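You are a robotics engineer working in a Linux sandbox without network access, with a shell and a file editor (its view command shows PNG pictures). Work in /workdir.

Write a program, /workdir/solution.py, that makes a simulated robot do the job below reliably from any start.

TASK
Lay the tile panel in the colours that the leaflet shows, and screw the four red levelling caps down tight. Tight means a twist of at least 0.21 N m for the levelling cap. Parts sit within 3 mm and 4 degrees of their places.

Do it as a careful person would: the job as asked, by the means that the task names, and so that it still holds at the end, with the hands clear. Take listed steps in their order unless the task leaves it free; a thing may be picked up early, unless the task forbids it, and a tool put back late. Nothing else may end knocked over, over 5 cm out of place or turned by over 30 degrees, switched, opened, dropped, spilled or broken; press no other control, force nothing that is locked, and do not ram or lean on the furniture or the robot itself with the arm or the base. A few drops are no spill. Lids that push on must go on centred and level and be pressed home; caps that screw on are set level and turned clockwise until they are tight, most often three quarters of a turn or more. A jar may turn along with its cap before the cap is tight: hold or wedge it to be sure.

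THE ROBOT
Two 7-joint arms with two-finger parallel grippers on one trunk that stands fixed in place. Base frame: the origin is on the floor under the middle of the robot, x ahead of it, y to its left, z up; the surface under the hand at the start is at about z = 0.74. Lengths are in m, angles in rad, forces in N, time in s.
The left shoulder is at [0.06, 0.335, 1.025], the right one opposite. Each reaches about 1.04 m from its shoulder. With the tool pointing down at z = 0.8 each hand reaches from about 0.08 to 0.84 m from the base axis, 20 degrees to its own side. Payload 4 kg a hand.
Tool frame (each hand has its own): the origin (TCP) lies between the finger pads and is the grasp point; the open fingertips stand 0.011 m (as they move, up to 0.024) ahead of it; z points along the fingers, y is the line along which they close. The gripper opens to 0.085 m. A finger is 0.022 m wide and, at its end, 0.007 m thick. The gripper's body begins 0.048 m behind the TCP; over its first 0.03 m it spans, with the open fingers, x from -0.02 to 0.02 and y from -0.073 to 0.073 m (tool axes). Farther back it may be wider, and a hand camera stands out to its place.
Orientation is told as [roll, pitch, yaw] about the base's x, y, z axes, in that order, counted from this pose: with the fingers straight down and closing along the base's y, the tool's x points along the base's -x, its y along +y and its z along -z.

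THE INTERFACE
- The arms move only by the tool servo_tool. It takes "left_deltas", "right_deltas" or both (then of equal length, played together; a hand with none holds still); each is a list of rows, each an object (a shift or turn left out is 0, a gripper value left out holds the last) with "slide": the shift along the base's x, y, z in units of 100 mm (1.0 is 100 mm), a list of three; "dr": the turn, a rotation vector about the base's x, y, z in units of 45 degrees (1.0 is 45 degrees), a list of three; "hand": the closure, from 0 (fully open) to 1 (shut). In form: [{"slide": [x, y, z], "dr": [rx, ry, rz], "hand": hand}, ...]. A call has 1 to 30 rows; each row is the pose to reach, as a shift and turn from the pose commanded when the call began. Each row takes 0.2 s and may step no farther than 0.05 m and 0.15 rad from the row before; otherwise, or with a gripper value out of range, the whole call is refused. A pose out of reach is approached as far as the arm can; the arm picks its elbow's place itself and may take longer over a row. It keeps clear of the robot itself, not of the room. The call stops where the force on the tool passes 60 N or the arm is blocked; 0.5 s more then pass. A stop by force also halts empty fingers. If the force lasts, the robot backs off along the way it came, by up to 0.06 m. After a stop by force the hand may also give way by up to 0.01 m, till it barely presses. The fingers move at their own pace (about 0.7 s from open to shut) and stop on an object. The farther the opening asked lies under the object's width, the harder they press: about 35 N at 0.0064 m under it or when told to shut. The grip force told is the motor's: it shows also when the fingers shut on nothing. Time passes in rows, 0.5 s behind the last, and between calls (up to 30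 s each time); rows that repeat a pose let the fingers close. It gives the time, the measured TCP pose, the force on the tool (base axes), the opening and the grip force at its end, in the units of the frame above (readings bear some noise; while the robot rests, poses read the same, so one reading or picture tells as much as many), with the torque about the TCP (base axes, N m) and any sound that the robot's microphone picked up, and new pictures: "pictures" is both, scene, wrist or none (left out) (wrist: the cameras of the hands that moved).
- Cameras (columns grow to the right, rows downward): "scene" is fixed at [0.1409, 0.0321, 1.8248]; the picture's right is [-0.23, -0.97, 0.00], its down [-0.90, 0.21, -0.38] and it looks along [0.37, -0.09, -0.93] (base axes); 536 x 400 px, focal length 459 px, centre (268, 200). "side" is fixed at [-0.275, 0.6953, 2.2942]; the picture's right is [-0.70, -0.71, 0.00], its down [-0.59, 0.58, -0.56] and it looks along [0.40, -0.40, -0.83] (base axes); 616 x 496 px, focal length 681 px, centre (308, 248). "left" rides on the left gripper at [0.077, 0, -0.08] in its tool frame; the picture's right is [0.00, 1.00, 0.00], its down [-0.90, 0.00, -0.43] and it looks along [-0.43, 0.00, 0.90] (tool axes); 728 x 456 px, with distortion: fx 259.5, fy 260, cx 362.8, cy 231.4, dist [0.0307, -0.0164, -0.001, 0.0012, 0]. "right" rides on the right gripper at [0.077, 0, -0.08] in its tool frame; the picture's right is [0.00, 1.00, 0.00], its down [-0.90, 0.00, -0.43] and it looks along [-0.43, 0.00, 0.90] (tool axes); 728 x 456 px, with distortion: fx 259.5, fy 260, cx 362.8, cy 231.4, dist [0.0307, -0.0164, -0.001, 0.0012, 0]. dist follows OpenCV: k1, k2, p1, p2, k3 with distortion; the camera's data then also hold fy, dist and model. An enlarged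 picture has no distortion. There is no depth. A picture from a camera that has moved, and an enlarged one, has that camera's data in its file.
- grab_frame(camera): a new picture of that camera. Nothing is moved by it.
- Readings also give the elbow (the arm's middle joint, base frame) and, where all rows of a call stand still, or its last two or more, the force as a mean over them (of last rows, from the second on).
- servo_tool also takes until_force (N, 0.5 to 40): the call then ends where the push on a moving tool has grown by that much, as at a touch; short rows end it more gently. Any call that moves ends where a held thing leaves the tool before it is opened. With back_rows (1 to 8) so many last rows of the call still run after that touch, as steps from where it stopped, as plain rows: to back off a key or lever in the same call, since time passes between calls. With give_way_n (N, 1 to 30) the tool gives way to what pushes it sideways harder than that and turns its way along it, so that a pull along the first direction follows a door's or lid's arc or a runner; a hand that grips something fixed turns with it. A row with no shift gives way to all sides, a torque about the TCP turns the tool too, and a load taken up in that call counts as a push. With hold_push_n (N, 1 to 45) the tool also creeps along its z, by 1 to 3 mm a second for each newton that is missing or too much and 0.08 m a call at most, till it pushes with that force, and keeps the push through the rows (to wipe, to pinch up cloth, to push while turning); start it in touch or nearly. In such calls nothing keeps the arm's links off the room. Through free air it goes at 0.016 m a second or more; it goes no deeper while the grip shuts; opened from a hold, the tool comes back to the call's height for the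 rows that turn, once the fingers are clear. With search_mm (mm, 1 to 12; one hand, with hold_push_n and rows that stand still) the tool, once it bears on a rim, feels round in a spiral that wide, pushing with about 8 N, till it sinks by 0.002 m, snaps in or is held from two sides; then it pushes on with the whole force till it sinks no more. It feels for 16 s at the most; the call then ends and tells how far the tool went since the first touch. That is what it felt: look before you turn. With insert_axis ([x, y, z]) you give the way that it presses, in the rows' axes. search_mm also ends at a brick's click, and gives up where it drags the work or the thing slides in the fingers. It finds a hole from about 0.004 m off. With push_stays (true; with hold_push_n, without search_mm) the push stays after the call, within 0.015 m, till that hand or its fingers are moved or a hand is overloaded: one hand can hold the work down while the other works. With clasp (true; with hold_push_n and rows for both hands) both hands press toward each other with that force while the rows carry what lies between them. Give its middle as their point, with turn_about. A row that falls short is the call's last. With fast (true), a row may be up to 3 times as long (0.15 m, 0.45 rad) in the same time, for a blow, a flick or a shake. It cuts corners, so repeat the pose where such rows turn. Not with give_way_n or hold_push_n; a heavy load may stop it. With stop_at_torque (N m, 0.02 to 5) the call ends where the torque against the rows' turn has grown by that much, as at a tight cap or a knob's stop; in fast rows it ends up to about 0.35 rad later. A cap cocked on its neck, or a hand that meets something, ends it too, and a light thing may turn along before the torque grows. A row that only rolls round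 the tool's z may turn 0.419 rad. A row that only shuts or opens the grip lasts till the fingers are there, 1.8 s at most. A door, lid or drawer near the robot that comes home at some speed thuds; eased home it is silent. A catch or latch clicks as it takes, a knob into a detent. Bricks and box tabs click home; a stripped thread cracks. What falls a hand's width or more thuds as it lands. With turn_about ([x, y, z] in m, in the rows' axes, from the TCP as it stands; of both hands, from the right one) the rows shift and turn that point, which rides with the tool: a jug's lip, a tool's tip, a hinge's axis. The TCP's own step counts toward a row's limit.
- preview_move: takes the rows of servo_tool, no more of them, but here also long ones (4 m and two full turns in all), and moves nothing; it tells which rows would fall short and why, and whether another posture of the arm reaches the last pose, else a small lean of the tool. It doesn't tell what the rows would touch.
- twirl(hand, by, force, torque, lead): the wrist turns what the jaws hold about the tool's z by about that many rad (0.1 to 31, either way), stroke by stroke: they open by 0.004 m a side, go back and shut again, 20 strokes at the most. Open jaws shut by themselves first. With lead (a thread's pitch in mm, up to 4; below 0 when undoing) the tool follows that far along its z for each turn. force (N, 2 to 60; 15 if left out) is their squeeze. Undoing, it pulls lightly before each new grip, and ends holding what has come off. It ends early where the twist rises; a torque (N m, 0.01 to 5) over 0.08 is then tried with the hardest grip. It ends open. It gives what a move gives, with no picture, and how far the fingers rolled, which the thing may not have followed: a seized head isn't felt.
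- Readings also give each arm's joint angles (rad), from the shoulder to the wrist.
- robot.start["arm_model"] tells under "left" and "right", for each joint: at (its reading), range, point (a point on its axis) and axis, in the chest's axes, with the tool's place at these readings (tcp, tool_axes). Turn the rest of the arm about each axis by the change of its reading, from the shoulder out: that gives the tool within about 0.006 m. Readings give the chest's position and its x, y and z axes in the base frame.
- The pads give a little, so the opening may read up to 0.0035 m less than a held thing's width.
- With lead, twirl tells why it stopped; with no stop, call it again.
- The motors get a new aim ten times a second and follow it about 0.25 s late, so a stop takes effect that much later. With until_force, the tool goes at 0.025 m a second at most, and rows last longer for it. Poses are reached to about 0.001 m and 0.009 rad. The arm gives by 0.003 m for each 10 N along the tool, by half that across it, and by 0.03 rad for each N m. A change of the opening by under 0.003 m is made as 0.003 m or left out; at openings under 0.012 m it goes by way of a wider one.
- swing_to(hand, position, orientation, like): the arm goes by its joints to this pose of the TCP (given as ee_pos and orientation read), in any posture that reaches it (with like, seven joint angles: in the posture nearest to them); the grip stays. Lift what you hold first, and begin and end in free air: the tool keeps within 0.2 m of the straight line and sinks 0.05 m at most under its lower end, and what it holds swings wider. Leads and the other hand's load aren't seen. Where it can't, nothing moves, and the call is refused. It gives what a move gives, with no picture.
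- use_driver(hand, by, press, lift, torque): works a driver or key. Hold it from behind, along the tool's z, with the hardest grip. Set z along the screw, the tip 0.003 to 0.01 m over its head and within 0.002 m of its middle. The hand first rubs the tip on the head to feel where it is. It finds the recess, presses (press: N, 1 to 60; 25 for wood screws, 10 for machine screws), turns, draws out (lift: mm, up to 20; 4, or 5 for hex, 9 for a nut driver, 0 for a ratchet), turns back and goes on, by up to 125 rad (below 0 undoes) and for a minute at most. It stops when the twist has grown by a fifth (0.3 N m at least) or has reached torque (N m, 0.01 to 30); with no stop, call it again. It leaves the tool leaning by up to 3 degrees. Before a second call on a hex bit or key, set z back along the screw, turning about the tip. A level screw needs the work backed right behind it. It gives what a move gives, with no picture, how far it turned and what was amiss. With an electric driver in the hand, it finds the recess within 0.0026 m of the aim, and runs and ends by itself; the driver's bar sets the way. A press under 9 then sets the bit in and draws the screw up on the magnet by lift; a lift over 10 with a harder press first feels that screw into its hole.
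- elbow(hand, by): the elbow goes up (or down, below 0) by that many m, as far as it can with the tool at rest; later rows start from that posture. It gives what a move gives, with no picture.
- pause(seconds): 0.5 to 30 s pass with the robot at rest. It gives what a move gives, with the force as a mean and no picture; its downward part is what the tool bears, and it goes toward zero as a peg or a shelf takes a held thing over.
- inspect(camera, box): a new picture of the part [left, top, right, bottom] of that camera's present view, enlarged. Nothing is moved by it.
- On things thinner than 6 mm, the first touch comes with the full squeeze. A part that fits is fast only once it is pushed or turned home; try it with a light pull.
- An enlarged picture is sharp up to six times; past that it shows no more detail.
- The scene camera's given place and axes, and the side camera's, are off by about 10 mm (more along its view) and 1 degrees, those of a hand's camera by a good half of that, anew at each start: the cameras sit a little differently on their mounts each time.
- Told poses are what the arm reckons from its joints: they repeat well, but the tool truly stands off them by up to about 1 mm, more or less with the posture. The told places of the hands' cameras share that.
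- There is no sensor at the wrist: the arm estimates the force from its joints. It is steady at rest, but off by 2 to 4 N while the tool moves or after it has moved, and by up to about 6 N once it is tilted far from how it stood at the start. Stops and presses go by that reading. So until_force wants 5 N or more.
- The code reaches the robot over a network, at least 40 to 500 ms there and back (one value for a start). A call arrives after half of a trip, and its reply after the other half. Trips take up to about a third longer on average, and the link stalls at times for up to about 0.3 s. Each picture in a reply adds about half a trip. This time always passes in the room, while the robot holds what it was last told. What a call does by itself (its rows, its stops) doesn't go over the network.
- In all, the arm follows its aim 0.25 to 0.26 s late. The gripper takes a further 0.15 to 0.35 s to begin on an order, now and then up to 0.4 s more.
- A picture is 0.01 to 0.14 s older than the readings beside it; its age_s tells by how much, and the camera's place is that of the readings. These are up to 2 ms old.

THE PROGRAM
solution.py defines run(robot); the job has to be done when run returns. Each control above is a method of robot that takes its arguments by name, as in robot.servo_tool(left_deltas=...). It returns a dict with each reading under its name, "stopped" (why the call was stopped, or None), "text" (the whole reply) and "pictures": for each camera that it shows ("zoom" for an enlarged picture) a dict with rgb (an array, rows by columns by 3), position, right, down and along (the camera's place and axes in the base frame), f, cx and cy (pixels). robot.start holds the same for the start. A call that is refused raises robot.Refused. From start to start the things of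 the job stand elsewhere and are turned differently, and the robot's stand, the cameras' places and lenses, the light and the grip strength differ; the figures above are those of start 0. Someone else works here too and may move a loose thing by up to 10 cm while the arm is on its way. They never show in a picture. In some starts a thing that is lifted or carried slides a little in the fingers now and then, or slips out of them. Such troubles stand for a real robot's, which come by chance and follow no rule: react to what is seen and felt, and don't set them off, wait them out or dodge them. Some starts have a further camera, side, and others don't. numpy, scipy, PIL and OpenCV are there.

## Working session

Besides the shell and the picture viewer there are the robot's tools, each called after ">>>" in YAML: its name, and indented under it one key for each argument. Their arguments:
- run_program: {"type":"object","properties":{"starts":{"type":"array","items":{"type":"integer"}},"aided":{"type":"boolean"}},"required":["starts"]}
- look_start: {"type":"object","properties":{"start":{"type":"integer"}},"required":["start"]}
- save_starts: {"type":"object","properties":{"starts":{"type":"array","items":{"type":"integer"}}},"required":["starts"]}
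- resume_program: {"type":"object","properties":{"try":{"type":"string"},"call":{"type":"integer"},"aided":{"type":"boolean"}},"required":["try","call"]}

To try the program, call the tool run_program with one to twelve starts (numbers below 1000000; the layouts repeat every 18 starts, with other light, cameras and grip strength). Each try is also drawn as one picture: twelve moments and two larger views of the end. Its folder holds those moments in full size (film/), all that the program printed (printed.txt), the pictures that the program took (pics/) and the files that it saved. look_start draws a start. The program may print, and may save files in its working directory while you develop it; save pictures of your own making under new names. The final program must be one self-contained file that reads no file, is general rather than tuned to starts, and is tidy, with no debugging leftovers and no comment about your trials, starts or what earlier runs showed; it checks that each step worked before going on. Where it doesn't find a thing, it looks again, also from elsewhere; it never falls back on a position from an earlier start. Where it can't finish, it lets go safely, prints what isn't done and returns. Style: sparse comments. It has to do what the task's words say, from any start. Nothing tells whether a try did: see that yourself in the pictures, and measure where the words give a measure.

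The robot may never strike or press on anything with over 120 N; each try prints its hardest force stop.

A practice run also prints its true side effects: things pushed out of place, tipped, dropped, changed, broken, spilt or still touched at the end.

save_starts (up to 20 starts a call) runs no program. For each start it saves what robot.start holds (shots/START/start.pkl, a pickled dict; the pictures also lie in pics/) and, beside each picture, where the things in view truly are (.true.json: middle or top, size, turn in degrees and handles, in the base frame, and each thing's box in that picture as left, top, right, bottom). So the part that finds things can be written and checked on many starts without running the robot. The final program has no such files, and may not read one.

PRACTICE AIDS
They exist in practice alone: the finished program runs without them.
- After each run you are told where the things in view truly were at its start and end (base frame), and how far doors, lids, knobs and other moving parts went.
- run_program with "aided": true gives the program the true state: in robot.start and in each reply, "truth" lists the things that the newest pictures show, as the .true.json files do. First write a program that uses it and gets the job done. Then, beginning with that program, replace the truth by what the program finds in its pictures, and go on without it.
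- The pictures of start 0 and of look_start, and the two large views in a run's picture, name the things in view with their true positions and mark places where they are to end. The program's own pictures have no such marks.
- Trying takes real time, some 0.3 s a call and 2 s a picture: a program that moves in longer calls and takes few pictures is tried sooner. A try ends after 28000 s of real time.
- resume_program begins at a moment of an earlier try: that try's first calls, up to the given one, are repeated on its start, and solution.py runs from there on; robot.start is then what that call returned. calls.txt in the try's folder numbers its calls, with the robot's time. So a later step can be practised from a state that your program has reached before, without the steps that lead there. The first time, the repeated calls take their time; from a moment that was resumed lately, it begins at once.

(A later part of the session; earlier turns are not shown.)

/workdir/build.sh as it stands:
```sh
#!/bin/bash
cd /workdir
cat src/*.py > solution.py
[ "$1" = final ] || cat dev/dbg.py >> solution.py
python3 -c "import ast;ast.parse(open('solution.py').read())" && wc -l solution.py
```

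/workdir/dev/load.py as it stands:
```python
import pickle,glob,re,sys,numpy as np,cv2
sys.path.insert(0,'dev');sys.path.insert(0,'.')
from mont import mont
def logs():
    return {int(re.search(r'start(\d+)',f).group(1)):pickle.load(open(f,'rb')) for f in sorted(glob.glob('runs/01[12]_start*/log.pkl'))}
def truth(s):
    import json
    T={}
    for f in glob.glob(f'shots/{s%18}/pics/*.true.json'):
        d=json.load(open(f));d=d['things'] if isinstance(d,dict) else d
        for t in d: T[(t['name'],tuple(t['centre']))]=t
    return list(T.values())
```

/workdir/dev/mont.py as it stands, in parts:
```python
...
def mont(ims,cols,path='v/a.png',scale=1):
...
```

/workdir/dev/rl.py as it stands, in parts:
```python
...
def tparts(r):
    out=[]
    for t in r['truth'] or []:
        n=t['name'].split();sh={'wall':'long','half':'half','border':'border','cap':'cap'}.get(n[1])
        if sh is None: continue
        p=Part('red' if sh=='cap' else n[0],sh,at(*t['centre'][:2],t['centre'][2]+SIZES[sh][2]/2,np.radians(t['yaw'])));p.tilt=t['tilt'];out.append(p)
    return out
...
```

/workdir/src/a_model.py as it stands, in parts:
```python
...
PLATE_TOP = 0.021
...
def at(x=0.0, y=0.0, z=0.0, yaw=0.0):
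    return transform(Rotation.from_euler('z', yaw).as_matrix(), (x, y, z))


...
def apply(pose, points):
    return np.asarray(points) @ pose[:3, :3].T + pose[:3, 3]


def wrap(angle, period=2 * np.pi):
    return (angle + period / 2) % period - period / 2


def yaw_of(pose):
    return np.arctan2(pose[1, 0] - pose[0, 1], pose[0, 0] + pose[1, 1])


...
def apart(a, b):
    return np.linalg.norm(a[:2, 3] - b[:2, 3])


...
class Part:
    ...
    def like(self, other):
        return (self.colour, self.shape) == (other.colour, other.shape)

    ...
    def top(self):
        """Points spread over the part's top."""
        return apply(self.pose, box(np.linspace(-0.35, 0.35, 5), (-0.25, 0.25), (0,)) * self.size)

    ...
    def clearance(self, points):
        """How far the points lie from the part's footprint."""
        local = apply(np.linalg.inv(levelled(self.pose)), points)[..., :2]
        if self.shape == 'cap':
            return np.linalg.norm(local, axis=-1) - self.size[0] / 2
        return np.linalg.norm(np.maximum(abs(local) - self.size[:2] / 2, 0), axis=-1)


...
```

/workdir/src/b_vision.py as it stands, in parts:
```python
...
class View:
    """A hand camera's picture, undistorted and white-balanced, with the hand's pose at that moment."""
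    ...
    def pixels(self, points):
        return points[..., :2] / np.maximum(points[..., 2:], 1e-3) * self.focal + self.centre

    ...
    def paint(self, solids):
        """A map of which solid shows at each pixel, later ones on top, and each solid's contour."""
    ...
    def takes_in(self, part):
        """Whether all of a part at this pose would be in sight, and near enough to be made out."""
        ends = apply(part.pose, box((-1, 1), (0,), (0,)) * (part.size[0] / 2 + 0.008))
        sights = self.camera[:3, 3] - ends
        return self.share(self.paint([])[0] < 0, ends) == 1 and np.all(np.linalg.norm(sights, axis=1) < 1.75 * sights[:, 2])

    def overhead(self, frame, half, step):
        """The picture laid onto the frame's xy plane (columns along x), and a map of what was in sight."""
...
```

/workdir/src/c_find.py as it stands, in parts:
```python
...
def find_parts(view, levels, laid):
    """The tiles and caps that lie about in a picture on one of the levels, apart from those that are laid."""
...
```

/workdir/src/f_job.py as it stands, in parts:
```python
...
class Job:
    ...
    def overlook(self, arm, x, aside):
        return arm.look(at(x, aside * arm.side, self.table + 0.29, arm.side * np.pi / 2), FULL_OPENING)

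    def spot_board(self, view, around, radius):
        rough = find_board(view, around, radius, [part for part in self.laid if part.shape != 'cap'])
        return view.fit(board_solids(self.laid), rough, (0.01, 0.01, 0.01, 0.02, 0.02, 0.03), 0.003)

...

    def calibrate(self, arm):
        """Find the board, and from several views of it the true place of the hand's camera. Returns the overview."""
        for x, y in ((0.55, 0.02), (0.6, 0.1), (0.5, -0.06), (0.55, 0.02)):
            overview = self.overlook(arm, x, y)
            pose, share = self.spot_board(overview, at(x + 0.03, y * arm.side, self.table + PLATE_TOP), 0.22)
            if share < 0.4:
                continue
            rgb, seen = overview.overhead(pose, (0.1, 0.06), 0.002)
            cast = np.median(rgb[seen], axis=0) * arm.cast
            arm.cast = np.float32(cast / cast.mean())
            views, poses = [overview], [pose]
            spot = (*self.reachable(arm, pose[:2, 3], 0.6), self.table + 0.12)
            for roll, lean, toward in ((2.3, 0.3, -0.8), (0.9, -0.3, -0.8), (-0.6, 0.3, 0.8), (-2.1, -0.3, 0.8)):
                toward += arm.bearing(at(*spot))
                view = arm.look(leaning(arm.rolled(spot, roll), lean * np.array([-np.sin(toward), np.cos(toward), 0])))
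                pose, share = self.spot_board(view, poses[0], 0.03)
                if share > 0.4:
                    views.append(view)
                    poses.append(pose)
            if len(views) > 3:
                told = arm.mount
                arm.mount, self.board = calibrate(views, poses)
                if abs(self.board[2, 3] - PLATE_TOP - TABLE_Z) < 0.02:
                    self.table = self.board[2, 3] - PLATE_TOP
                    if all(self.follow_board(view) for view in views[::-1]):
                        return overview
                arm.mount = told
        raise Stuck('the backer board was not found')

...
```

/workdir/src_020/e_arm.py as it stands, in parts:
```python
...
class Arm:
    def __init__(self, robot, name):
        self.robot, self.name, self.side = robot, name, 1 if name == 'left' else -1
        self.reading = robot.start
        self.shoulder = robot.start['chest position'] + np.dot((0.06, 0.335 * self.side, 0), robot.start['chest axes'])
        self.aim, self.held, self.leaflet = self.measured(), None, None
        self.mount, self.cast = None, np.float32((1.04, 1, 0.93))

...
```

>>> save_starts:
  starts: [2020,2021,2022,2023,2024,2025,2026,2027,2028,2029,2030,2031,2032,2033,2034,2035,2036,2037,2038,2039]

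```text
shots/2020: start.pkl, pics/000_scene.true.json, pics/000_right.true.json, pics/000_left.true.json, pics/000_side.true.json
shots/2021: start.pkl, pics/000_scene.true.json, pics/000_right.true.json, pics/000_left.true.json, pics/000_side.true.json
shots/2022: start.pkl, pics/000_scene.true.json, pics/000_right.true.json, pics/000_left.true.json, pics/000_side.true.json
shots/2023: start.pkl, pics/000_scene.true.json, pics/000_right.true.json, pics/000_left.true.json, pics/000_side.true.json
shots/2024: start.pkl, pics/000_scene.true.json, pics/000_right.true.json, pics/000_left.true.json, pics/000_side.true.json
shots/2025: start.pkl, pics/000_scene.true.json, pics/000_right.true.json, pics/000_left.true.json, pics/000_side.true.json
shots/2026: start.pkl, pics/000_scene.true.json, pics/000_right.true.json, pics/000_left.true.json, pics/000_side.true.json
shots/2027: start.pkl, pics/000_scene.true.json, pics/000_right.true.json, pics/000_left.true.json, pics/000_side.true.json
shots/2028: start.pkl, pics/000_scene.true.json, pics/000_right.true.json, pics/000_left.true.json, pics/000_side.true.json
shots/2029: start.pkl, pics/000_scene.true.json, pics/000_right.true.json, pics/000_left.true.json, pics/000_side.true.json
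shots/2030: start.pkl, pics/000_scene.true.json, pics/000_right.true.json, pics/000_left.true.json, pics/000_side.true.json
shots/2031: start.pkl, pics/000_scene.true.json, pics/000_right.true.json, pics/000_left.true.json, pics/000_side.true.json
shots/2032: start.pkl, pics/000_scene.true.json, pics/000_right.true.json, pics/000_left.true.json, pics/000_side.true.json
shots/2033: start.pkl, pics/000_scene.true.json, pics/000_right.true.json, pics/000_left.true.json, pics/000_side.true.json
shots/2034: start.pkl, pics/000_scene.true.json, pics/000_right.true.json, pics/000_left.true.json, pics/000_side.true.json
shots/2035: start.pkl, pics/000_scene.true.json, pics/000_right.true.json, pics/000_left.true.json, pics/000_side.true.json
shots/2036: start.pkl, pics/000_scene.true.json, pics/000_right.true.json, pics/000_left.true.json, pics/000_side.true.json
shots/2037: start.pkl, pics/000_scene.true.json, pics/000_right.true.json, pics/000_left.true.json, pics/000_side.true.json
shots/2038: start.pkl, pics/000_scene.true.json, pics/000_right.true.json, pics/000_left.true.json, pics/000_side.true.json
shots/2039: start.pkl, pics/000_scene.true.json, pics/000_right.true.json, pics/000_left.true.json, pics/000_side.true.json
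```

>>> save_starts:
  starts: [2040,2041,2042,2043,2044,2045,2046,2047,2048,2049,2050,2051,2052,2053,2054,2055,2056,2057,2058,2059]

```text
shots/2040: start.pkl, pics/000_scene.true.json, pics/000_right.true.json, pics/000_left.true.json, pics/000_side.true.json
shots/2041: start.pkl, pics/000_scene.true.json, pics/000_right.true.json, pics/000_left.true.json, pics/000_side.true.json
shots/2042: start.pkl, pics/000_scene.true.json, pics/000_right.true.json, pics/000_left.true.json, pics/000_side.true.json
shots/2043: start.pkl, pics/000_scene.true.json, pics/000_right.true.json, pics/000_left.true.json, pics/000_side.true.json
shots/2044: start.pkl, pics/000_scene.true.json, pics/000_right.true.json, pics/000_left.true.json, pics/000_side.true.json
shots/2045: start.pkl, pics/000_scene.true.json, pics/000_right.true.json, pics/000_left.true.json, pics/000_side.true.json
shots/2046: start.pkl, pics/000_scene.true.json, pics/000_right.true.json, pics/000_left.true.json, pics/000_side.true.json
shots/2047: start.pkl, pics/000_scene.true.json, pics/000_right.true.json, pics/000_left.true.json, pics/000_side.true.json
shots/2048: start.pkl, pics/000_scene.true.json, pics/000_right.true.json, pics/000_left.true.json, pics/000_side.true.json
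shots/2049: start.pkl, pics/000_scene.true.json, pics/000_right.true.json, pics/000_left.true.json, pics/000_side.true.json
shots/2050: start.pkl, pics/000_scene.true.json, pics/000_right.true.json, pics/000_left.true.json, pics/000_side.true.json
shots/2051: start.pkl, pics/000_scene.true.json, pics/000_right.true.json, pics/000_left.true.json, pics/000_side.true.json
shots/2052: start.pkl, pics/000_scene.true.json, pics/000_right.true.json, pics/000_left.true.json, pics/000_side.true.json
shots/2053: start.pkl, pics/000_scene.true.json, pics/000_right.true.json, pics/000_left.true.json, pics/000_side.true.json
shots/2054: start.pkl, pics/000_scene.true.json, pics/000_right.true.json, pics/000_left.true.json, pics/000_side.true.json
shots/2055: start.pkl, pics/000_scene.true.json, pics/000_right.true.json, pics/000_left.true.json, pics/000_side.true.json
shots/2056: start.pkl, pics/000_scene.true.json, pics/000_right.true.json, pics/000_left.true.json, pics/000_side.true.json
shots/2057: start.pkl, pics/000_scene.true.json, pics/000_right.true.json, pics/000_left.true.json, pics/000_side.true.json
shots/2058: start.pkl, pics/000_scene.true.json, pics/000_right.true.json, pics/000_left.true.json, pics/000_side.true.json
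shots/2059: start.pkl, pics/000_scene.true.json, pics/000_right.true.json, pics/000_left.true.json, pics/000_side.true.json
```

>>> save_starts:
  starts: [2060,2061,2062,2063,2064,2065,2066,2067,2068,2069,2070,2071,2072,2073,2074,2075,2076,2077,2078,2079]

```text
shots/2060: start.pkl, pics/000_scene.true.json, pics/000_right.true.json, pics/000_left.true.json, pics/000_side.true.json
shots/2061: start.pkl, pics/000_scene.true.json, pics/000_right.true.json, pics/000_left.true.json, pics/000_side.true.json
shots/2062: start.pkl, pics/000_scene.true.json, pics/000_right.true.json, pics/000_left.true.json, pics/000_side.true.json
shots/2063: start.pkl, pics/000_scene.true.json, pics/000_right.true.json, pics/000_left.true.json, pics/000_side.true.json
shots/2064: start.pkl, pics/000_scene.true.json, pics/000_right.true.json, pics/000_left.true.json, pics/000_side.true.json
shots/2065: start.pkl, pics/000_scene.true.json, pics/000_right.true.json, pics/000_left.true.json, pics/000_side.true.json
shots/2066: start.pkl, pics/000_scene.true.json, pics/000_right.true.json, pics/000_left.true.json, pics/000_side.true.json
shots/2067: start.pkl, pics/000_scene.true.json, pics/000_right.true.json, pics/000_left.true.json, pics/000_side.true.json
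shots/2068: start.pkl, pics/000_scene.true.json, pics/000_right.true.json, pics/000_left.true.json, pics/000_side.true.json
shots/2069: start.pkl, pics/000_scene.true.json, pics/000_right.true.json, pics/000_left.true.json, pics/000_side.true.json
shots/2070: start.pkl, pics/000_scene.true.json, pics/000_right.true.json, pics/000_left.true.json, pics/000_side.true.json
shots/2071: start.pkl, pics/000_scene.true.json, pics/000_right.true.json, pics/000_left.true.json, pics/000_side.true.json
shots/2072: start.pkl, pics/000_scene.true.json, pics/000_right.true.json, pics/000_left.true.json, pics/000_side.true.json
shots/2073: start.pkl, pics/000_scene.true.json, pics/000_right.true.json, pics/000_left.true.json, pics/000_side.true.json
shots/2074: start.pkl, pics/000_scene.true.json, pics/000_right.true.json, pics/000_left.true.json, pics/000_side.true.json
shots/2075: start.pkl, pics/000_scene.true.json, pics/000_right.true.json, pics/000_left.true.json, pics/000_side.true.json
shots/2076: start.pkl, pics/000_scene.true.json, pics/000_right.true.json, pics/000_left.true.json, pics/000_side.true.json
shots/2077: start.pkl, pics/000_scene.true.json, pics/000_right.true.json, pics/000_left.true.json, pics/000_side.true.json
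shots/2078: start.pkl, pics/000_scene.true.json, pics/000_right.true.json, pics/000_left.true.json, pics/000_side.true.json
shots/2079: start.pkl, pics/000_scene.true.json, pics/000_right.true.json, pics/000_left.true.json, pics/000_side.true.json
```

```bash
cd /workdir && python3 - <<'E'
import pickle,json
s=pickle.load(open('shots/2000/start.pkl','rb'));print(s.keys());print({k:(v if k!='rgb' else v.shape) for k,v in s['pictures']['left'].items()})
print(open('shots/2000/pics/000_left.true.json').read()[:900])
E
```

```text
dict_keys(['stopped', 'text', 'clock', 'left_ee_pos', 'left_orientation', 'left_force', 'left_torque', 'left_gripper_width', 'left_grip_force', 'left_joint angles', 'left_elbow', 'right_ee_pos', 'right_orientation', 'right_force', 'right_torque', 'right_gripper_width', 'right_grip_force', 'right_joint angles', 'right_elbow', 'chest position', 'chest axes', 'pictures', 'arm_model'])
{'position': array([0.3481, 0.1781, 1.1673]), 'right': array([-8.e-04,  1.e+00,  8.e-04]), 'down': array([9.029e-01, 3.000e-04, 4.300e-01]), 'along': array([ 0.43  ,  0.0011, -0.9029]), 'f': 259.5, 'cx': 362.8, 'cy': 231.4, 'fy': 260.0, 'dist': array([ 0.0307, -0.0164, -0.001 ,  0.0012,  0.    ]), 'model': 'radial', 'age_s': 0.045, 'rgb': (456, 728, 3)}
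{"time_s": 0.0, "things": [{"name": "tile backer board", "centre": [0.57, 0.098, 0.763], "size": [0.324, 0.216, 0.047], "yaw": -61.0, "tilt": 0, "foot_top_z": [0.74, 0.787], "box": [208, 142, 430, 321]}, {"name": "green wall tile", "centre": [0.504, 0.42, 0.755], "size": [0.14, 0.045, 0.012], "yaw": -90.0, "tilt": 0, "foot_top_z": [0.749, 0.761], "box": [467, 196, 562, 224]}, {"name": "white wall tile", "centre": [0.674, 0.479, 0.755], "size": [0.14, 0.045, 0.012], "yaw": 79.0, "tilt": 0, "foot_top_z": [0.749, 0.761], "box": [484, 276, 564, 309]}, {"name": "white half tile", "centre": [0.515, -0.277, 0.755], "size": [0.068, 0.045, 0.012], "yaw": -90.0, "tilt": 0, "foot_top_z": [0.749, 0.761], "box": [70, 202, 125, 229]}, {"name": "yellow wall tile", "centre": [0.448, -0.248, 0.755], "size": [0.14, 0.045, 0.012], "yaw": 88.0, "tilt": 0, "foot_top_z": [0.749, 0.761], "box": [45, 160, 149, 
```

```bash
cd /workdir && cat > dev/sh.py <<'E'
exec(open('dev/rl.py').read())
import json
class R0: pass
def shot(s):
    rb=R0();rb.start=pickle.load(open(f'shots/{s}/start.pkl','rb'));out=[]
    for h in('left','right'):
        arm=Arm(rb,h);v=View(rb.start['pictures'][h],arm);T=json.load(open(f'shots/{s}/pics/000_{h}.true.json'))['things']
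        b=[t for t in T if 'backer' in t['name']]
        B=at(*b[0]['centre'][:2],0.761,np.radians(b[0]['yaw'])) if b else None
        out.append((v,B,tparts({'truth':T})))
    return out
E
cat > dev/t1.py <<'E'
exec(open('dev/sh.py').read())
rows=[];ims={}
for s in range(2000,2080):
    for v,B,P in shot(s):
        if B is None: continue
        v.arm.cast=np.float32((1,1,1))
        rgb,seen=v.overhead(B,(0.1,0.06),0.002)
        if seen.mean()<0.2: continue
        c=np.median(rgb[seen],0);g=cv2.Laplacian(v.raw.mean(-1),cv2.CV_32F)
        rows.append((s,v.arm.side,c.mean(),np.log(c[0]/c[2]),np.log(c[1]/np.sqrt(c[0]*c[2])),np.median(abs(g)),np.percentile(abs(g),99),(v.raw[...,1]>250).mean()));ims[s,v.arm.side]=v.raw.astype('u1')
A=np.array(rows);print(len(A));print(np.percentile(A[:,2:],[0,2,10,50,90,98,100],axis=0).round(3))
pick=[]
for k in (2,3,4,5,6):
    o=A[np.argsort(A[:,k])];pick+=[o[0],o[-1]];print(k,o[:3,:2].astype(int).tolist(),o[-3:,:2].astype(int).tolist())
o=A[np.argsort(A[:,7])];pick+=[o[-2],o[-1]]
mont([ims[int(p[0]),int(p[1])] for p in pick],3,scale=0.7)
E
python3 dev/t1.py
```

```text
157
[[ 75.254  -0.095  -0.004   1.402  26.079   0.   ]
 [ 83.93   -0.063   0.005   1.51   27.227   0.   ]
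 [ 94.981  -0.012   0.01    1.642  33.398   0.   ]
 [120.935   0.071   0.027   2.363  57.207   0.   ]
 [148.128   0.155   0.046   3.997  87.136   0.03 ]
 [171.036   0.208   0.057   4.62   99.296   0.062]
 [191.496   0.246   0.076   4.865 108.852   0.086]]
2 [[2004, 1], [2068, 1], [2025, 1]] [[2048, 1], [2049, 1], [2001, -1]]
3 [[2011, 1], [2063, 1], [2016, -1]] [[2034, 1], [2028, 1], [2003, 1]]
4 [[2001, -1], [2022, 1], [2045, -1]] [[2060, -1], [2066, -1], [2057, -1]]
5 [[2066, 1], [2051, 1], [2071, 1]] [[2067, 1], [2047, -1], [2052, -1]]
6 [[2057, -1], [2069, -1], [2029, 1]] [[2011, -1], [2033, -1], [2018, -1]]
```

View /workdir/v/a.png

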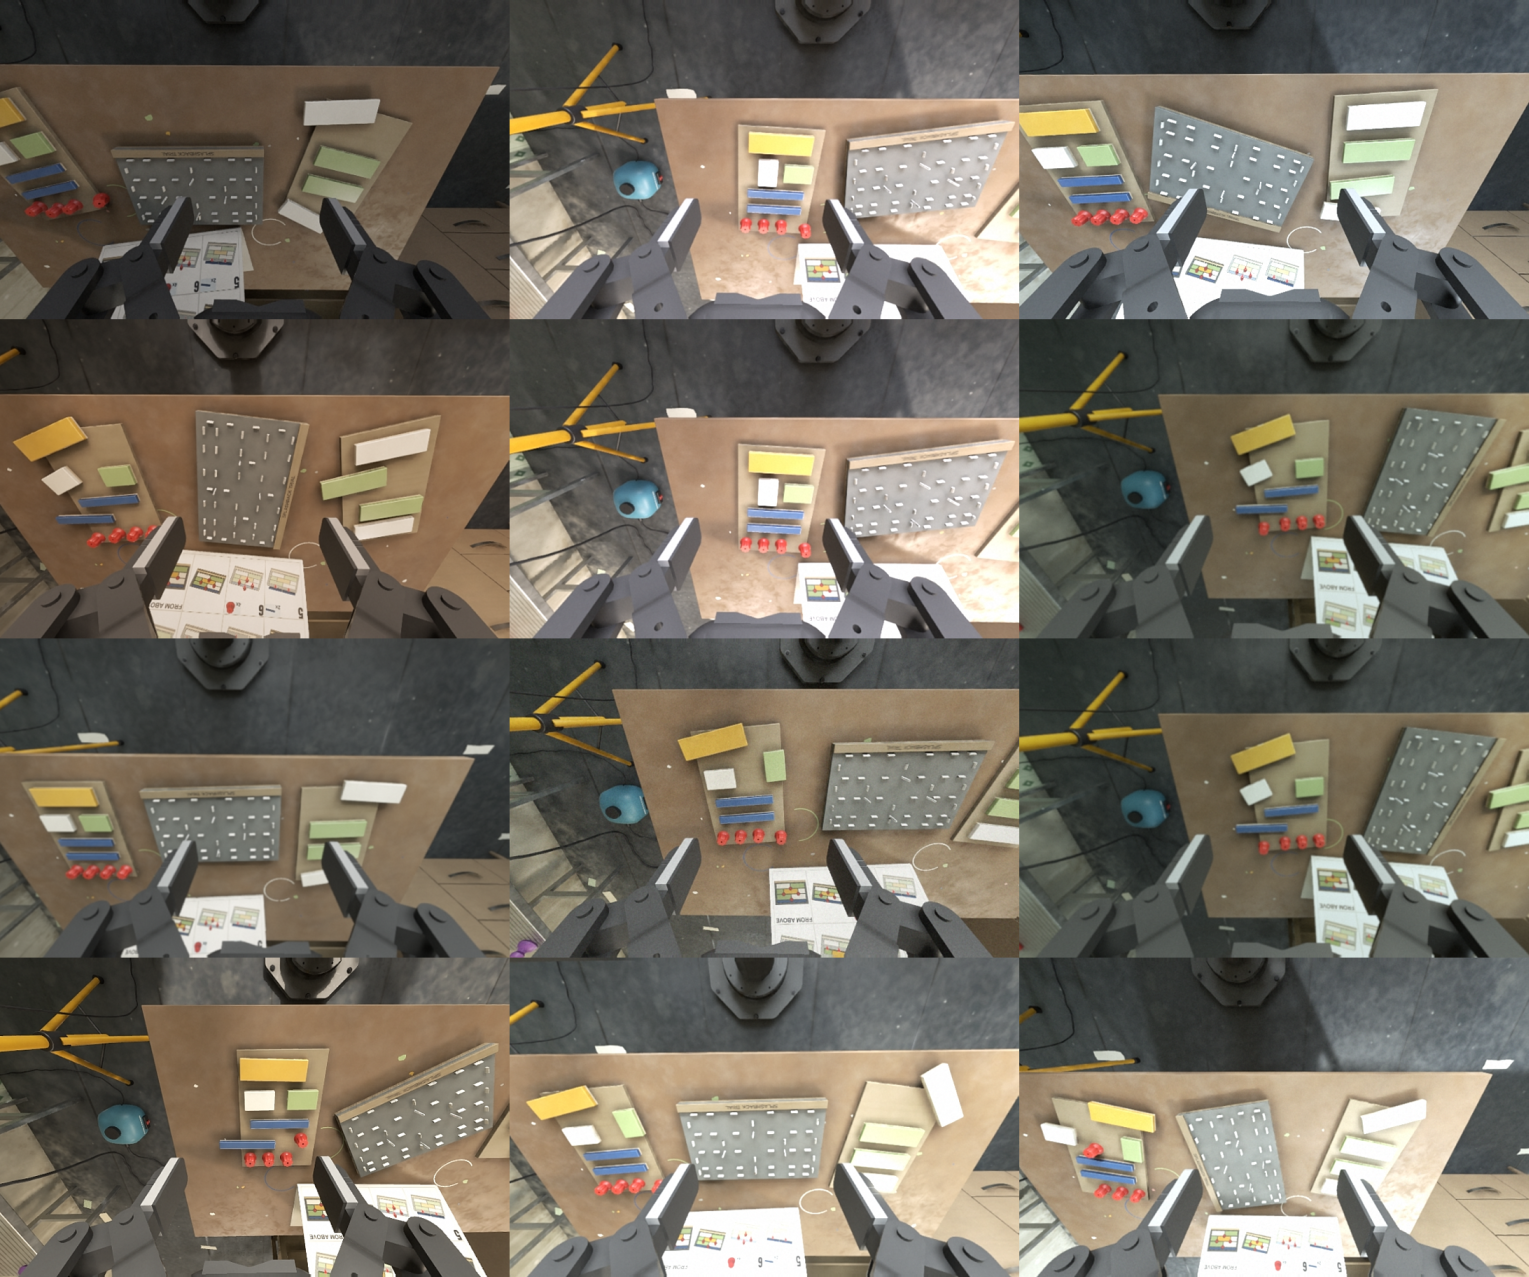

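```bash
cd /workdir && cat > dev/t1.py <<'E'
exec(open('dev/sh.py').read())
j=Job.__new__(Job);j.laid=[]
t0=time.time()
for s in range(2000,2080):
    for v,B,P in shot(s)[:1]:
        if B is None: continue
        res=[]
        for w in (0.035,-0.055,0.125):
            v.arm.cast=np.float32((1+w,1.025,1-w))
            pose,share=j.spot_board(v,at(0.58,0.02,0.761),0.22)
            ok=apart(pose,B)<0.02 and abs(wrap(yaw_of(pose)-yaw_of(B)))<0.1
            res.append((round(share,2),ok))
            if share>0.4: break
        if len(res)>1 or not ok: print(s,v.arm.name,res,flush=True)
print(time.time()-t0)
E
python3 dev/t1.py
```

```text
2028 left [(np.float64(0.17), np.False_), (np.float64(0.69), np.True_)]
110.10738825798035
```

```bash
cd /workdir && cp -r src src_024 && python3 - <<'E'
p='src/f_job.py';s=open(p).read()
old=s[s.index("        for x, y in ((0.55, 0.02), (0.6, 0.1), (0.5, -0.06), (0.55, 0.02)):"):s.index("            views, poses = [overview], [pose]")]
new='''        for x, y in ((0.55, 0.02), (0.6, 0.1), (0.5, -0.06), (0.55, 0.02)):
            overview = self.overlook(arm, x, y)
            pose = self.balance(overview, at(x + 0.03, y * arm.side, self.table + PLATE_TOP))
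            if pose is None:
                continue
'''
s=s.replace(old,new)
s=s.replace('''    def calibrate(self, arm):
''','''    def balance(self, view, around):
        """Find the board whatever the camera's colour cast, and take that cast from its grey plate. Returns its pose, or None."""
        for warmth in (0.035, -0.055, 0.125):
            view.arm.cast = np.float32((1 + warmth, 1.025, 1 - warmth))
            pose, share = self.spot_board(view, around, 0.22)
            if share > 0.4:
                rgb, seen = view.overhead(pose, (0.1, 0.06), 0.002)
                cast = np.median(rgb[seen], axis=0) * view.arm.cast
                view.arm.cast = np.float32(cast / cast.mean())
                return pose
        return None

    def calibrate(self, arm):
''')
open(p,'w').write(s)
p='src/e_arm.py';s=open(p).read()
s=s.replace("None, np.float32((1.04, 1, 0.93))","None, np.ones(3, np.float32)")
open(p,'w').write(s)
E
cat > dev/t2.py <<'E'
exec(open('dev/sh.py').read())
j=Job.__new__(Job);j.laid=[]
tot=Counter()
for s in list(range(2000,2080)):
    for v,B,P in shot(s):
        if B is None: continue
        pose=j.balance(v,at(0.58,0.0,0.761))
        if pose is None:
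            tot['noboard']+=1;continue
        dz=pose[2,3]-0.761
        F=[p for p in find_parts(v,(0.74+dz,0.749+dz),[]) if Part(None,'board',pose).clearance(p.pose[:3,3])>0 and p.pose[0,3]<0.78]
        want=[p for p in P if v.takes_in(p) and v.share(v.paint([])[0]<0,p.top())==1]
        miss=[p for p in want if not any(f.like(p) and apart(f.pose,p.pose)<0.02 for f in F)]
        false=[f for f in F if not any(f.like(p) and apart(f.pose,p.pose)<0.02 for p in P)]
        tot['want']+=len(want);tot['miss']+=len(miss);tot['false']+=len(false)
        if false or len(miss)>1: print(s,v.arm.name[0],'miss',Counter(p.colour[0]+p.shape[0] for p in miss).most_common(),'false',[(p.colour[0]+p.shape[0],*p.pose[:2,3].round(2).tolist()) for p in false],flush=True)
print(tot)
E
python3 dev/t2.py
```

```text
2003 r miss [] false [('wh', 0.78, -0.15)]
2007 l miss [] false [('gh', 0.55, 0.32)]
2010 l miss [('wh', 1)] false [('gh', 0.67, 0.46)]
2012 l miss [] false [('gh', 0.69, 0.42)]
2013 l miss [('gl', 1), ('wh', 1), ('bb', 1)] false [('gl', 0.61, 0.39), ('bb', 0.67, -0.31)]
2014 l miss [('wh', 1)] false [('wh', 0.71, 0.43)]
2015 l miss [] false [('gh', 0.63, 0.16), ('wh', 0.72, 0.17)]
2017 l miss [] false [('wl', 0.76, 0.11)]
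2020 l miss [('wh', 1), ('yl', 1)] false []
2031 l miss [('gl', 1)] false [('wl', 0.62, 0.4)]
2032 l miss [] false [('wh', 0.7, 0.42)]
2035 l miss [] false [('wh', 0.77, 0.15)]
2041 l miss [] false [('gh', 0.66, 0.5)]
2046 l miss [('wh', 1), ('yl', 1)] false []
2047 l miss [] false [('gh', 0.65, 0.45)]
2048 l miss [('gl', 1), ('wh', 1), ('rc', 1)] false [('wl', 0.61, 0.38)]
2049 l miss [('gl', 1)] false [('wl', 0.63, 0.41)]
2051 l miss [] false [('wh', 0.7, 0.17)]
2054 l miss [('wl', 1), ('rc', 1)] false [('wl', 0.4, 0.37), ('wl', 0.67, 0.46), ('rc', 0.68, -0.27)]
2055 l miss [('gl', 1)] false [('gh', 0.72, 0.49)]
2056 l miss [] false [('rc', 0.69, -0.26)]
2057 l miss [] false [('wh', 0.68, 0.44)]
2060 l miss [] false [('wl', 0.76, 0.18)]
2073 l miss [] false [('wh', 0.7, 0.49)]
2076 l miss [] false [('wh', 0.75, 0.24)]
2078 l miss [('yl', 1)] false [('yl', 0.36, -0.27)]
2079 l miss [('rc', 2)] false []
Counter({'want': 1133, 'miss': 34, 'false': 28, 'noboard': 3})
```

```bash
cd /workdir && grep -n "def balance" -A12 src/f_job.py | head -20 && grep -n "self.mount, self.cast" src/e_arm.py && cat > dev/t1.py <<'E'
exec(open('dev/sh.py').read())
j=Job.__new__(Job);j.laid=[]
rows=[]
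for s in range(2000,2080):
    for v,B,P in shot(s):
        if B is None: continue
        v.arm.cast=np.float32((1,1,1))
        rgb,seen=v.overhead(B,(0.1,0.06),0.002)
        if seen.mean()<0.2: continue
        c=np.median(rgb[seen],0);v.arm.cast=np.float32(c/c.mean())
        for p in P:
            if p.shape=='long' and p.colour in('green','white') and v.takes_in(p) and v.share(v.paint([])[0]<0,p.top())==1:
                w=v.pixels(apply(np.linalg.inv(v.camera),p.top())).astype('f4')
                raw=np.median(cv2.remap(v.raw,w[None],None,cv2.INTER_LINEAR)[0],0)
                rows.append((raw.min(),s,v.arm.name[0],p.colour,raw.round().tolist(),(raw/v.arm.cast).round().tolist(),v.arm.cast.round(2).tolist(),round(c.mean())))
for r in sorted([r for r in rows if r[3]=='green'])[-12:]: print(r[1:4],r[4],r[5],np.round(r[6],2),r[7])
E
python3 dev/t1.py
```

```text
105:    def balance(self, view, around):
106-        """Find the board whatever the camera's colour cast, and take that cast from its grey plate. Returns its pose, or None."""
107-        for warmth in (0.035, -0.055, 0.125):
108-            view.arm.cast = np.float32((1 + warmth, 1.025, 1 - warmth))
109-            pose, share = self.spot_board(view, around, 0.22)
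110-            if share > 0.4:
111-                rgb, seen = view.overhead(pose, (0.1, 0.06), 0.002)
112-                cast = np.median(rgb[seen], axis=0) * view.arm.cast
113-                view.arm.cast = np.float32(cast / cast.mean())
114-                return pose
115-        return None
116-
117-    def calibrate(self, arm):
30:        self.mount, self.cast = None, np.ones(3, np.float32)
(2055, 'l', 'green') [213.0, 208.0, 170.0] [199.0, 204.0, 185.0] [1.07 1.02 0.92] 105
(2031, 'l', 'green') [199.0, 201.0, 171.0] [190.0, 198.0, 182.0] [1.04 1.02 0.94] 126
(2001, 'l', 'green') [202.0, 213.0, 176.0] [201.0, 210.0, 180.0] [1.01 1.01 0.98] 124
(2030, 'l', 'green') [193.0, 209.0, 177.0] [198.0, 206.0, 175.0] [0.97 1.02 1.01] 115
(2017, 'l', 'green') [215.0, 223.0, 180.0] [206.0, 217.0, 193.0] [1.04 1.03 0.93] 121
(2044, 'l', 'green') [207.0, 222.0, 184.0] [209.0, 220.0, 184.0] [0.99 1.01 1.  ] 128
(2073, 'l', 'green') [220.0, 221.0, 186.0] [208.0, 217.0, 200.0] [1.06 1.02 0.93] 127
(2011, 'l', 'green') [212.0, 238.0, 198.0] [225.0, 234.0, 191.0] [0.94 1.02 1.04] 149
(2007, 'l', 'green') [246.0, 254.0, 212.0] [250.0, 249.0, 213.0] [0.98 1.02 0.99] 169
(2052, 'l', 'green') [255.0, 255.0, 217.0] [254.0, 249.0, 223.0] [1.   1.02 0.97] 171
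(2048, 'l', 'green') [254.0, 254.0, 240.0] [258.0, 250.0, 240.0] [0.98 1.02 1.  ] 175
(2049, 'l', 'green') [255.0, 255.0, 254.0] [259.0, 249.0, 255.0] [0.98 1.02 1.  ] 185
```

```bash
cd /workdir && ./build.sh
```

```text
1524 solution.py
```

>>> run_program:
  starts: [2049,2048,2001,2004,2057,308]
  aided: true

```text
start 2049: the program ran to its end; ended at 1338 s after 447 calls; force stops 0; side effects: none; picture: runs/029_start2049/film.png
truly, at the start (base frame, m): tile backer board middle [0.664, 0.075, 0.763], turned 9.0 degrees; green wall tile middle [0.617, 0.41, 0.755], turned -103.0 degrees; white wall tile middle [0.757, 0.379, 0.755], turned -103.0 degrees; white half tile middle [0.574, -0.358, 0.755], turned -104.0 degrees; yellow wall tile middle [0.528, -0.186, 0.755], turned 76.0 degrees; green half tile middle [0.62, -0.195, 0.755], turned 167.0 degrees; white wall tile middle [0.527, 0.447, 0.755], turned -72.0 degrees; green wall tile middle [0.687, 0.395, 0.755], turned -103.0 degrees; blue border tile middle [0.664, -0.281, 0.755], turned -102.0 degrees; blue border tile middle [0.71, -0.291, 0.755], turned -102.0 degrees; levelling cap middle [0.78, -0.232, 0.761], turned -102.0 degrees; levelling cap middle [0.77, -0.279, 0.761], turned -102.0 degrees; levelling cap middle [0.76, -0.326, 0.761], turned -102.0 degrees; levelling cap middle [0.62, -0.293, 0.761], turned -16.0 degrees; small tile board middle [0.648, -0.278, 0.744], turned -102.0 degrees
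truly, at the end (base frame, m): tile backer board middle [0.66, 0.067, 0.763], turned 5.0 degrees; green wall tile middle [0.592, 0.003, 0.767], turned -175.0 degrees; white wall tile middle [0.737, 0.016, 0.767], turned -175.0 degrees; white half tile middle [0.552, 0.049, 0.767], turned 5.0 degrees; yellow wall tile middle [0.66, 0.059, 0.767], turned -175.0 degrees; green half tile middle [0.769, 0.069, 0.767], turned -175.0 degrees; white wall tile middle [0.583, 0.102, 0.767], turned -175.0 degrees; green wall tile middle [0.728, 0.115, 0.767], turned 5.0 degrees; blue border tile middle [0.725, 0.153, 0.767], turned 5.0 degrees; blue border tile middle [0.58, 0.14, 0.767], turned -175.0 degrees; levelling cap middle [0.654, 0.134, 0.785], turned 114.0 degrees; levelling cap middle [0.73, 0.091, 0.785], turned 62.0 degrees; levelling cap middle [0.586, 0.078, 0.785], turned 85.0 degrees; levelling cap middle [0.663, 0.034, 0.785], turned -163.0 degrees; long tile board middle [0.652, 0.403, 0.744], turned -103.0 degrees; small tile board middle [0.648, -0.278, 0.744], turned -102.0 degrees
The panel is laid and its four caps are tight.
clock 1338 real 1731 views 92 drops 3

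start 2048: the program ran to its end; ended at 1083 s after 453 calls; force stops 0; side effects: none; picture: runs/029_start2048/film.png
truly, at the start (base frame, m): tile backer board middle [0.607, 0.061, 0.763], turned -88.0 degrees; green wall tile middle [0.609, 0.37, 0.755], turned -87.0 degrees; white wall tile middle [0.774, 0.37, 0.755], turned 103.0 degrees; white half tile middle [0.597, -0.337, 0.755], turned -89.0 degrees; yellow wall tile middle [0.525, -0.29, 0.755], turned -89.0 degrees; green half tile middle [0.596, -0.241, 0.755], turned -89.0 degrees; white wall tile middle [0.506, 0.432, 0.755], turned -93.0 degrees; green wall tile middle [0.681, 0.374, 0.755], turned -87.0 degrees; blue border tile middle [0.657, -0.289, 0.755], turned -89.0 degrees; blue border tile middle [0.704, -0.288, 0.755], turned -89.0 degrees; levelling cap middle [0.759, -0.216, 0.761], turned -89.0 degrees; levelling cap middle [0.76, -0.264, 0.761], turned -89.0 degrees; levelling cap middle [0.76, -0.312, 0.761], turned -89.0 degrees; levelling cap middle [0.76, -0.36, 0.761], turned -89.0 degrees; small tile board middle [0.64, -0.289, 0.744], turned -89.0 degrees
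truly, at the end (base frame, m): tile backer board middle [0.607, 0.061, 0.763], turned -88.0 degrees; green wall tile middle [0.547, 0.131, 0.767], turned -88.0 degrees; white wall tile middle [0.647, 0.135, 0.767], turned 92.0 degrees; white half tile middle [0.595, 0.169, 0.767], turned 92.0 degrees; yellow wall tile middle [0.6, 0.06, 0.767], turned 92.0 degrees; green half tile middle [0.603, -0.048, 0.767], turned -88.0 degrees; white wall tile middle [0.551, -0.014, 0.767], turned -88.0 degrees; green wall tile middle [0.652, -0.01, 0.767], turned -88.0 degrees; blue border tile middle [0.685, 0.135, 0.767], turned -88.0 degrees; blue border tile middle [0.69, -0.009, 0.767], turned -88.0 degrees; levelling cap middle [0.674, 0.063, 0.785], turned 140.0 degrees; levelling cap middle [0.627, -0.011, 0.785], turned 84.0 degrees; levelling cap middle [0.622, 0.134, 0.785], turned -33.0 degrees; levelling cap middle [0.574, 0.06, 0.785], turned 113.0 degrees; long tile board middle [0.645, 0.372, 0.744], turned -87.0 degrees; small tile board middle [0.64, -0.289, 0.744], turned -89.0 degrees
  return _methods._mean(a, axis=axis, dtype=dtype,
  ret = um.true_divide(
The panel is laid and its four caps are tight.
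clock 1083 real 1443 views 78 drops 0

start 2001: the program ran to its end; ended at 1150 s after 455 calls; force stops 0; side effects: none; picture: runs/029_start2001/film.png
truly, at the start (base frame, m): tile backer board middle [0.598, 0.086, 0.763], turned -82.0 degrees; green wall tile middle [0.631, 0.453, 0.755], turned -97.0 degrees; white wall tile middle [0.778, 0.503, 0.755], turned 75.0 degrees; white half tile middle [0.593, -0.261, 0.755], turned 177.0 degrees; yellow wall tile middle [0.522, -0.234, 0.755], turned -93.0 degrees; green half tile middle [0.596, -0.19, 0.755], turned -93.0 degrees; white wall tile middle [0.559, 0.462, 0.755], turned -97.0 degrees; green wall tile middle [0.702, 0.444, 0.755], turned -97.0 degrees; blue border tile middle [0.653, -0.242, 0.755], turned -93.0 degrees; blue border tile middle [0.7, -0.244, 0.755], turned -93.0 degrees; levelling cap middle [0.77, -0.157, 0.761], turned -61.0 degrees; levelling cap middle [0.758, -0.224, 0.761], turned -93.0 degrees; levelling cap middle [0.755, -0.271, 0.761], turned -93.0 degrees; levelling cap middle [0.752, -0.319, 0.761], turned -93.0 degrees; small tile board middle [0.636, -0.241, 0.744], turned -93.0 degrees; long tile board middle [0.667, 0.448, 0.744], turned -97.0 degrees
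truly, at the end (base frame, m): tile backer board middle [0.598, 0.086, 0.763], turned -82.0 degrees; green wall tile middle [0.531, 0.15, 0.767], turned -82.0 degrees; white wall tile middle [0.63, 0.163, 0.767], turned 98.0 degrees; white half tile middle [0.575, 0.193, 0.767], turned -82.0 degrees; yellow wall tile middle [0.59, 0.086, 0.767], turned -82.0 degrees; green half tile middle [0.605, -0.023, 0.767], turned -82.0 degrees; white wall tile middle [0.55, 0.007, 0.767], turned -82.0 degrees; green wall tile middle [0.649, 0.02, 0.767], turned -82.0 degrees; blue border tile middle [0.667, 0.168, 0.767], turned -82.0 degrees; blue border tile middle [0.686, 0.025, 0.767], turned -82.0 degrees; levelling cap middle [0.664, 0.095, 0.785], turned 89.0 degrees; levelling cap middle [0.625, 0.017, 0.785], turned 36.0 degrees; levelling cap middle [0.565, 0.082, 0.785], turned -2.0 degrees; levelling cap middle [0.605, 0.16, 0.785], turned 117.0 degrees; long tile board middle [0.666, 0.448, 0.744], turned -97.0 degrees; small tile board middle [0.636, -0.241, 0.744], turned -93.0 degrees
The panel is laid and its four caps are tight.
clock 1150 real 1507 views 85 drops 0

start 2004: the program ran to its end; ended at 1036 s after 419 calls; force stops 0; side effects: none; picture: runs/029_start2004/film.png
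truly, at the start (base frame, m): tile backer board middle [0.696, 0.007, 0.763], turned -89.0 degrees; green wall tile middle [0.62, 0.352, 0.755], turned -104.0 degrees; white wall tile middle [0.779, 0.28, 0.755], turned -121.0 degrees; white half tile middle [0.607, -0.419, 0.755], turned -76.0 degrees; yellow wall tile middle [0.525, -0.389, 0.755], turned -76.0 degrees; green half tile middle [0.584, -0.326, 0.755], turned -76.0 degrees; white wall tile middle [0.511, 0.315, 0.755], turned 92.0 degrees; green wall tile middle [0.69, 0.335, 0.755], turned -104.0 degrees; blue border tile middle [0.653, -0.358, 0.755], turned -76.0 degrees; blue border tile middle [0.699, -0.347, 0.755], turned -76.0 degrees; levelling cap middle [0.73, -0.233, 0.759], turned 167.0 degrees; levelling cap middle [0.748, -0.31, 0.761], turned -76.0 degrees; levelling cap middle [0.759, -0.356, 0.761], turned -76.0 degrees; levelling cap middle [0.755, -0.405, 0.761], turned 14.0 degrees; small tile board middle [0.637, -0.362, 0.744], turned -76.0 degrees; long tile board middle [0.655, 0.343, 0.744], turned -104.0 degrees
truly, at the end (base frame, m): tile backer board middle [0.69, 0.007, 0.763], turned -89.0 degrees; green wall tile middle [0.733, -0.065, 0.767], turned -89.0 degrees; white wall tile middle [0.731, 0.08, 0.767], turned -89.0 degrees; white half tile middle [0.681, 0.116, 0.767], turned 91.0 degrees; yellow wall tile middle [0.682, 0.007, 0.767], turned -89.0 degrees; green half tile middle [0.684, -0.101, 0.767], turned -89.0 degrees; white wall tile middle [0.633, -0.066, 0.767], turned 91.0 degrees; green wall tile middle [0.631, 0.079, 0.767], turned -90.0 degrees; blue border tile middle [0.77, -0.064, 0.767], turned -89.0 degrees; blue border tile middle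 [0.768, 0.081, 0.767], turned -89.0 degrees; levelling cap middle [0.757, 0.008, 0.785], turned -163.0 degrees; levelling cap middle [0.657, 0.007, 0.785], turned -112.0 degrees; levelling cap middle [0.706, 0.08, 0.785], turned 149.0 degrees; levelling cap middle [0.708, -0.065, 0.785], turned 176.0 degrees; small tile board middle [0.637, -0.362, 0.744], turned -76.0 degrees; long tile board middle [0.655, 0.343, 0.744], turned -104.0 degrees
The panel is laid and its four caps are tight.
clock 1036 real 1457 views 76 drops 1

start 2057: the program ran to its end; ended at 992 s after 449 calls; force stops 0; side effects: none; picture: runs/029_start2057/film.png
truly, at the start (base frame, m): tile backer board middle [0.579, 0.069, 0.763], turned 174.0 degrees; green wall tile middle [0.559, 0.312, 0.755], turned 106.0 degrees; white wall tile middle [0.686, 0.418, 0.755], turned -77.0 degrees; white half tile middle [0.556, -0.343, 0.755], turned -64.0 degrees; yellow wall tile middle [0.463, -0.324, 0.755], turned -70.0 degrees; green half tile middle [0.543, -0.213, 0.755], turned -84.0 degrees; white wall tile middle [0.476, 0.368, 0.755], turned -77.0 degrees; green wall tile middle [0.625, 0.416, 0.755], turned -78.0 degrees; blue border tile middle [0.607, -0.255, 0.755], turned -84.0 degrees; blue border tile middle [0.662, -0.333, 0.755], turned -88.0 degrees; levelling cap middle [0.702, -0.173, 0.761], turned -84.0 degrees; levelling cap middle [0.707, -0.221, 0.761], turned -84.0 degrees; levelling cap middle [0.712, -0.268, 0.761], turned -84.0 degrees; levelling cap middle [0.728, -0.329, 0.761], turned 140.0 degrees; small tile board middle [0.59, -0.256, 0.744], turned -84.0 degrees; long tile board middle [0.581, 0.393, 0.744], turned -77.0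 degrees
truly, at the end (base frame, m): tile backer board middle [0.579, 0.069, 0.763], turned 174.0 degrees; green wall tile middle [0.658, 0.119, 0.767], turned 174.0 degrees; white wall tile middle [0.646, 0.02, 0.767], turned 174.0 degrees; white half tile middle [0.688, 0.065, 0.767], turned -7.0 degrees; yellow wall tile middle [0.58, 0.078, 0.767], turned -6.0 degrees; green half tile middle [0.472, 0.09, 0.767], turned -6.0 degrees; white wall tile middle [0.513, 0.135, 0.767], turned 174.0 degrees; green wall tile middle [0.502, 0.036, 0.767], turned 174.0 degrees; blue border tile middle [0.498, -0.001, 0.767], turned -6.0 degrees; blue border tile middle [0.642, -0.018, 0.767], turned -7.0 degrees; levelling cap middle [0.571, 0.003, 0.785], turned 107.0 degrees; levelling cap middle [0.505, 0.061, 0.785], turned 105.0 degrees; levelling cap middle [0.649, 0.045, 0.785], turned 66.0 degrees; levelling cap middle [0.582, 0.102, 0.785], turned -26.0 degrees; long tile board middle [0.581, 0.393, 0.744], turned -77.0 degrees; small tile board middle [0.59, -0.256, 0.744], turned -84.0 degrees
The panel is laid and its four caps are tight.
clock 992 real 1393 views 80 drops 1

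start 308: the program ran to its end; ended at 1082 s after 429 calls; force stops 0; side effects: none; picture: runs/029_start308/film.png
truly, at the start (base frame, m): tile backer board middle [0.57, 0.098, 0.763], turned -61.0 degrees; green wall tile middle [0.504, 0.42, 0.755], turned -90.0 degrees; white wall tile middle [0.674, 0.479, 0.755], turned 79.0 degrees; white half tile middle [0.515, -0.277, 0.755], turned -90.0 degrees; yellow wall tile middle [0.448, -0.248, 0.755], turned 88.0 degrees; green half tile middle [0.515, -0.181, 0.755], turned -90.0 degrees; white wall tile middle [0.406, 0.388, 0.755], turned -116.0 degrees; green wall tile middle [0.576, 0.42, 0.755], turned -90.0 degrees; blue border tile middle [0.575, -0.228, 0.755], turned -90.0 degrees; blue border tile middle [0.632, -0.306, 0.755], turned 89.0 degrees; levelling cap middle [0.62, -0.171, 0.761], turned -176.0 degrees; levelling cap middle [0.678, -0.203, 0.761], turned -90.0 degrees; levelling cap middle [0.678, -0.251, 0.761], turned -90.0 degrees; levelling cap middle [0.678, -0.299, 0.761], turned -90.0 degrees; small tile board middle [0.558, -0.228, 0.744], turned -90.0 degrees; long tile board middle [0.54, 0.42, 0.744], turned -90.0 degrees
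truly, at the end (base frame, m): tile backer board middle [0.569, 0.098, 0.763], turned -61.0 degrees; green wall tile middle [0.484, 0.134, 0.767], turned -61.0 degrees; white wall tile middle [0.553, 0.007, 0.767], turned 119.0 degrees; white half tile middle [0.51, 0.19, 0.767], turned -61.0 degrees; yellow wall tile middle [0.562, 0.094, 0.767], turned 119.0 degrees; green half tile middle [0.614, -0.001, 0.767], turned -61.0 degrees; white wall tile middle [0.571, 0.181, 0.767], turned -61.0 degrees; green wall tile middle [0.641, 0.055, 0.767], turned -61.0 degrees; blue border tile middle [0.604, 0.2, 0.767], turned -61.0 degrees; blue border tile middle [0.674, 0.072, 0.767], turned 119.0 degrees; levelling cap middle [0.541, 0.082, 0.785], turned -99.0 degrees; levelling cap middle [0.55, 0.17, 0.785], turned 109.0 degrees; levelling cap middle [0.619, 0.043, 0.785], turned 74.0 degrees; levelling cap middle [0.628, 0.13, 0.785], turned 108.0 degrees; long tile board middle [0.54, 0.42, 0.744], turned -90.0 degrees; small tile board middle [0.558, -0.228, 0.744], turned -90.0 degrees
The panel is laid and its four caps are tight.
clock 1082 real 1469 views 79 drops 0
```

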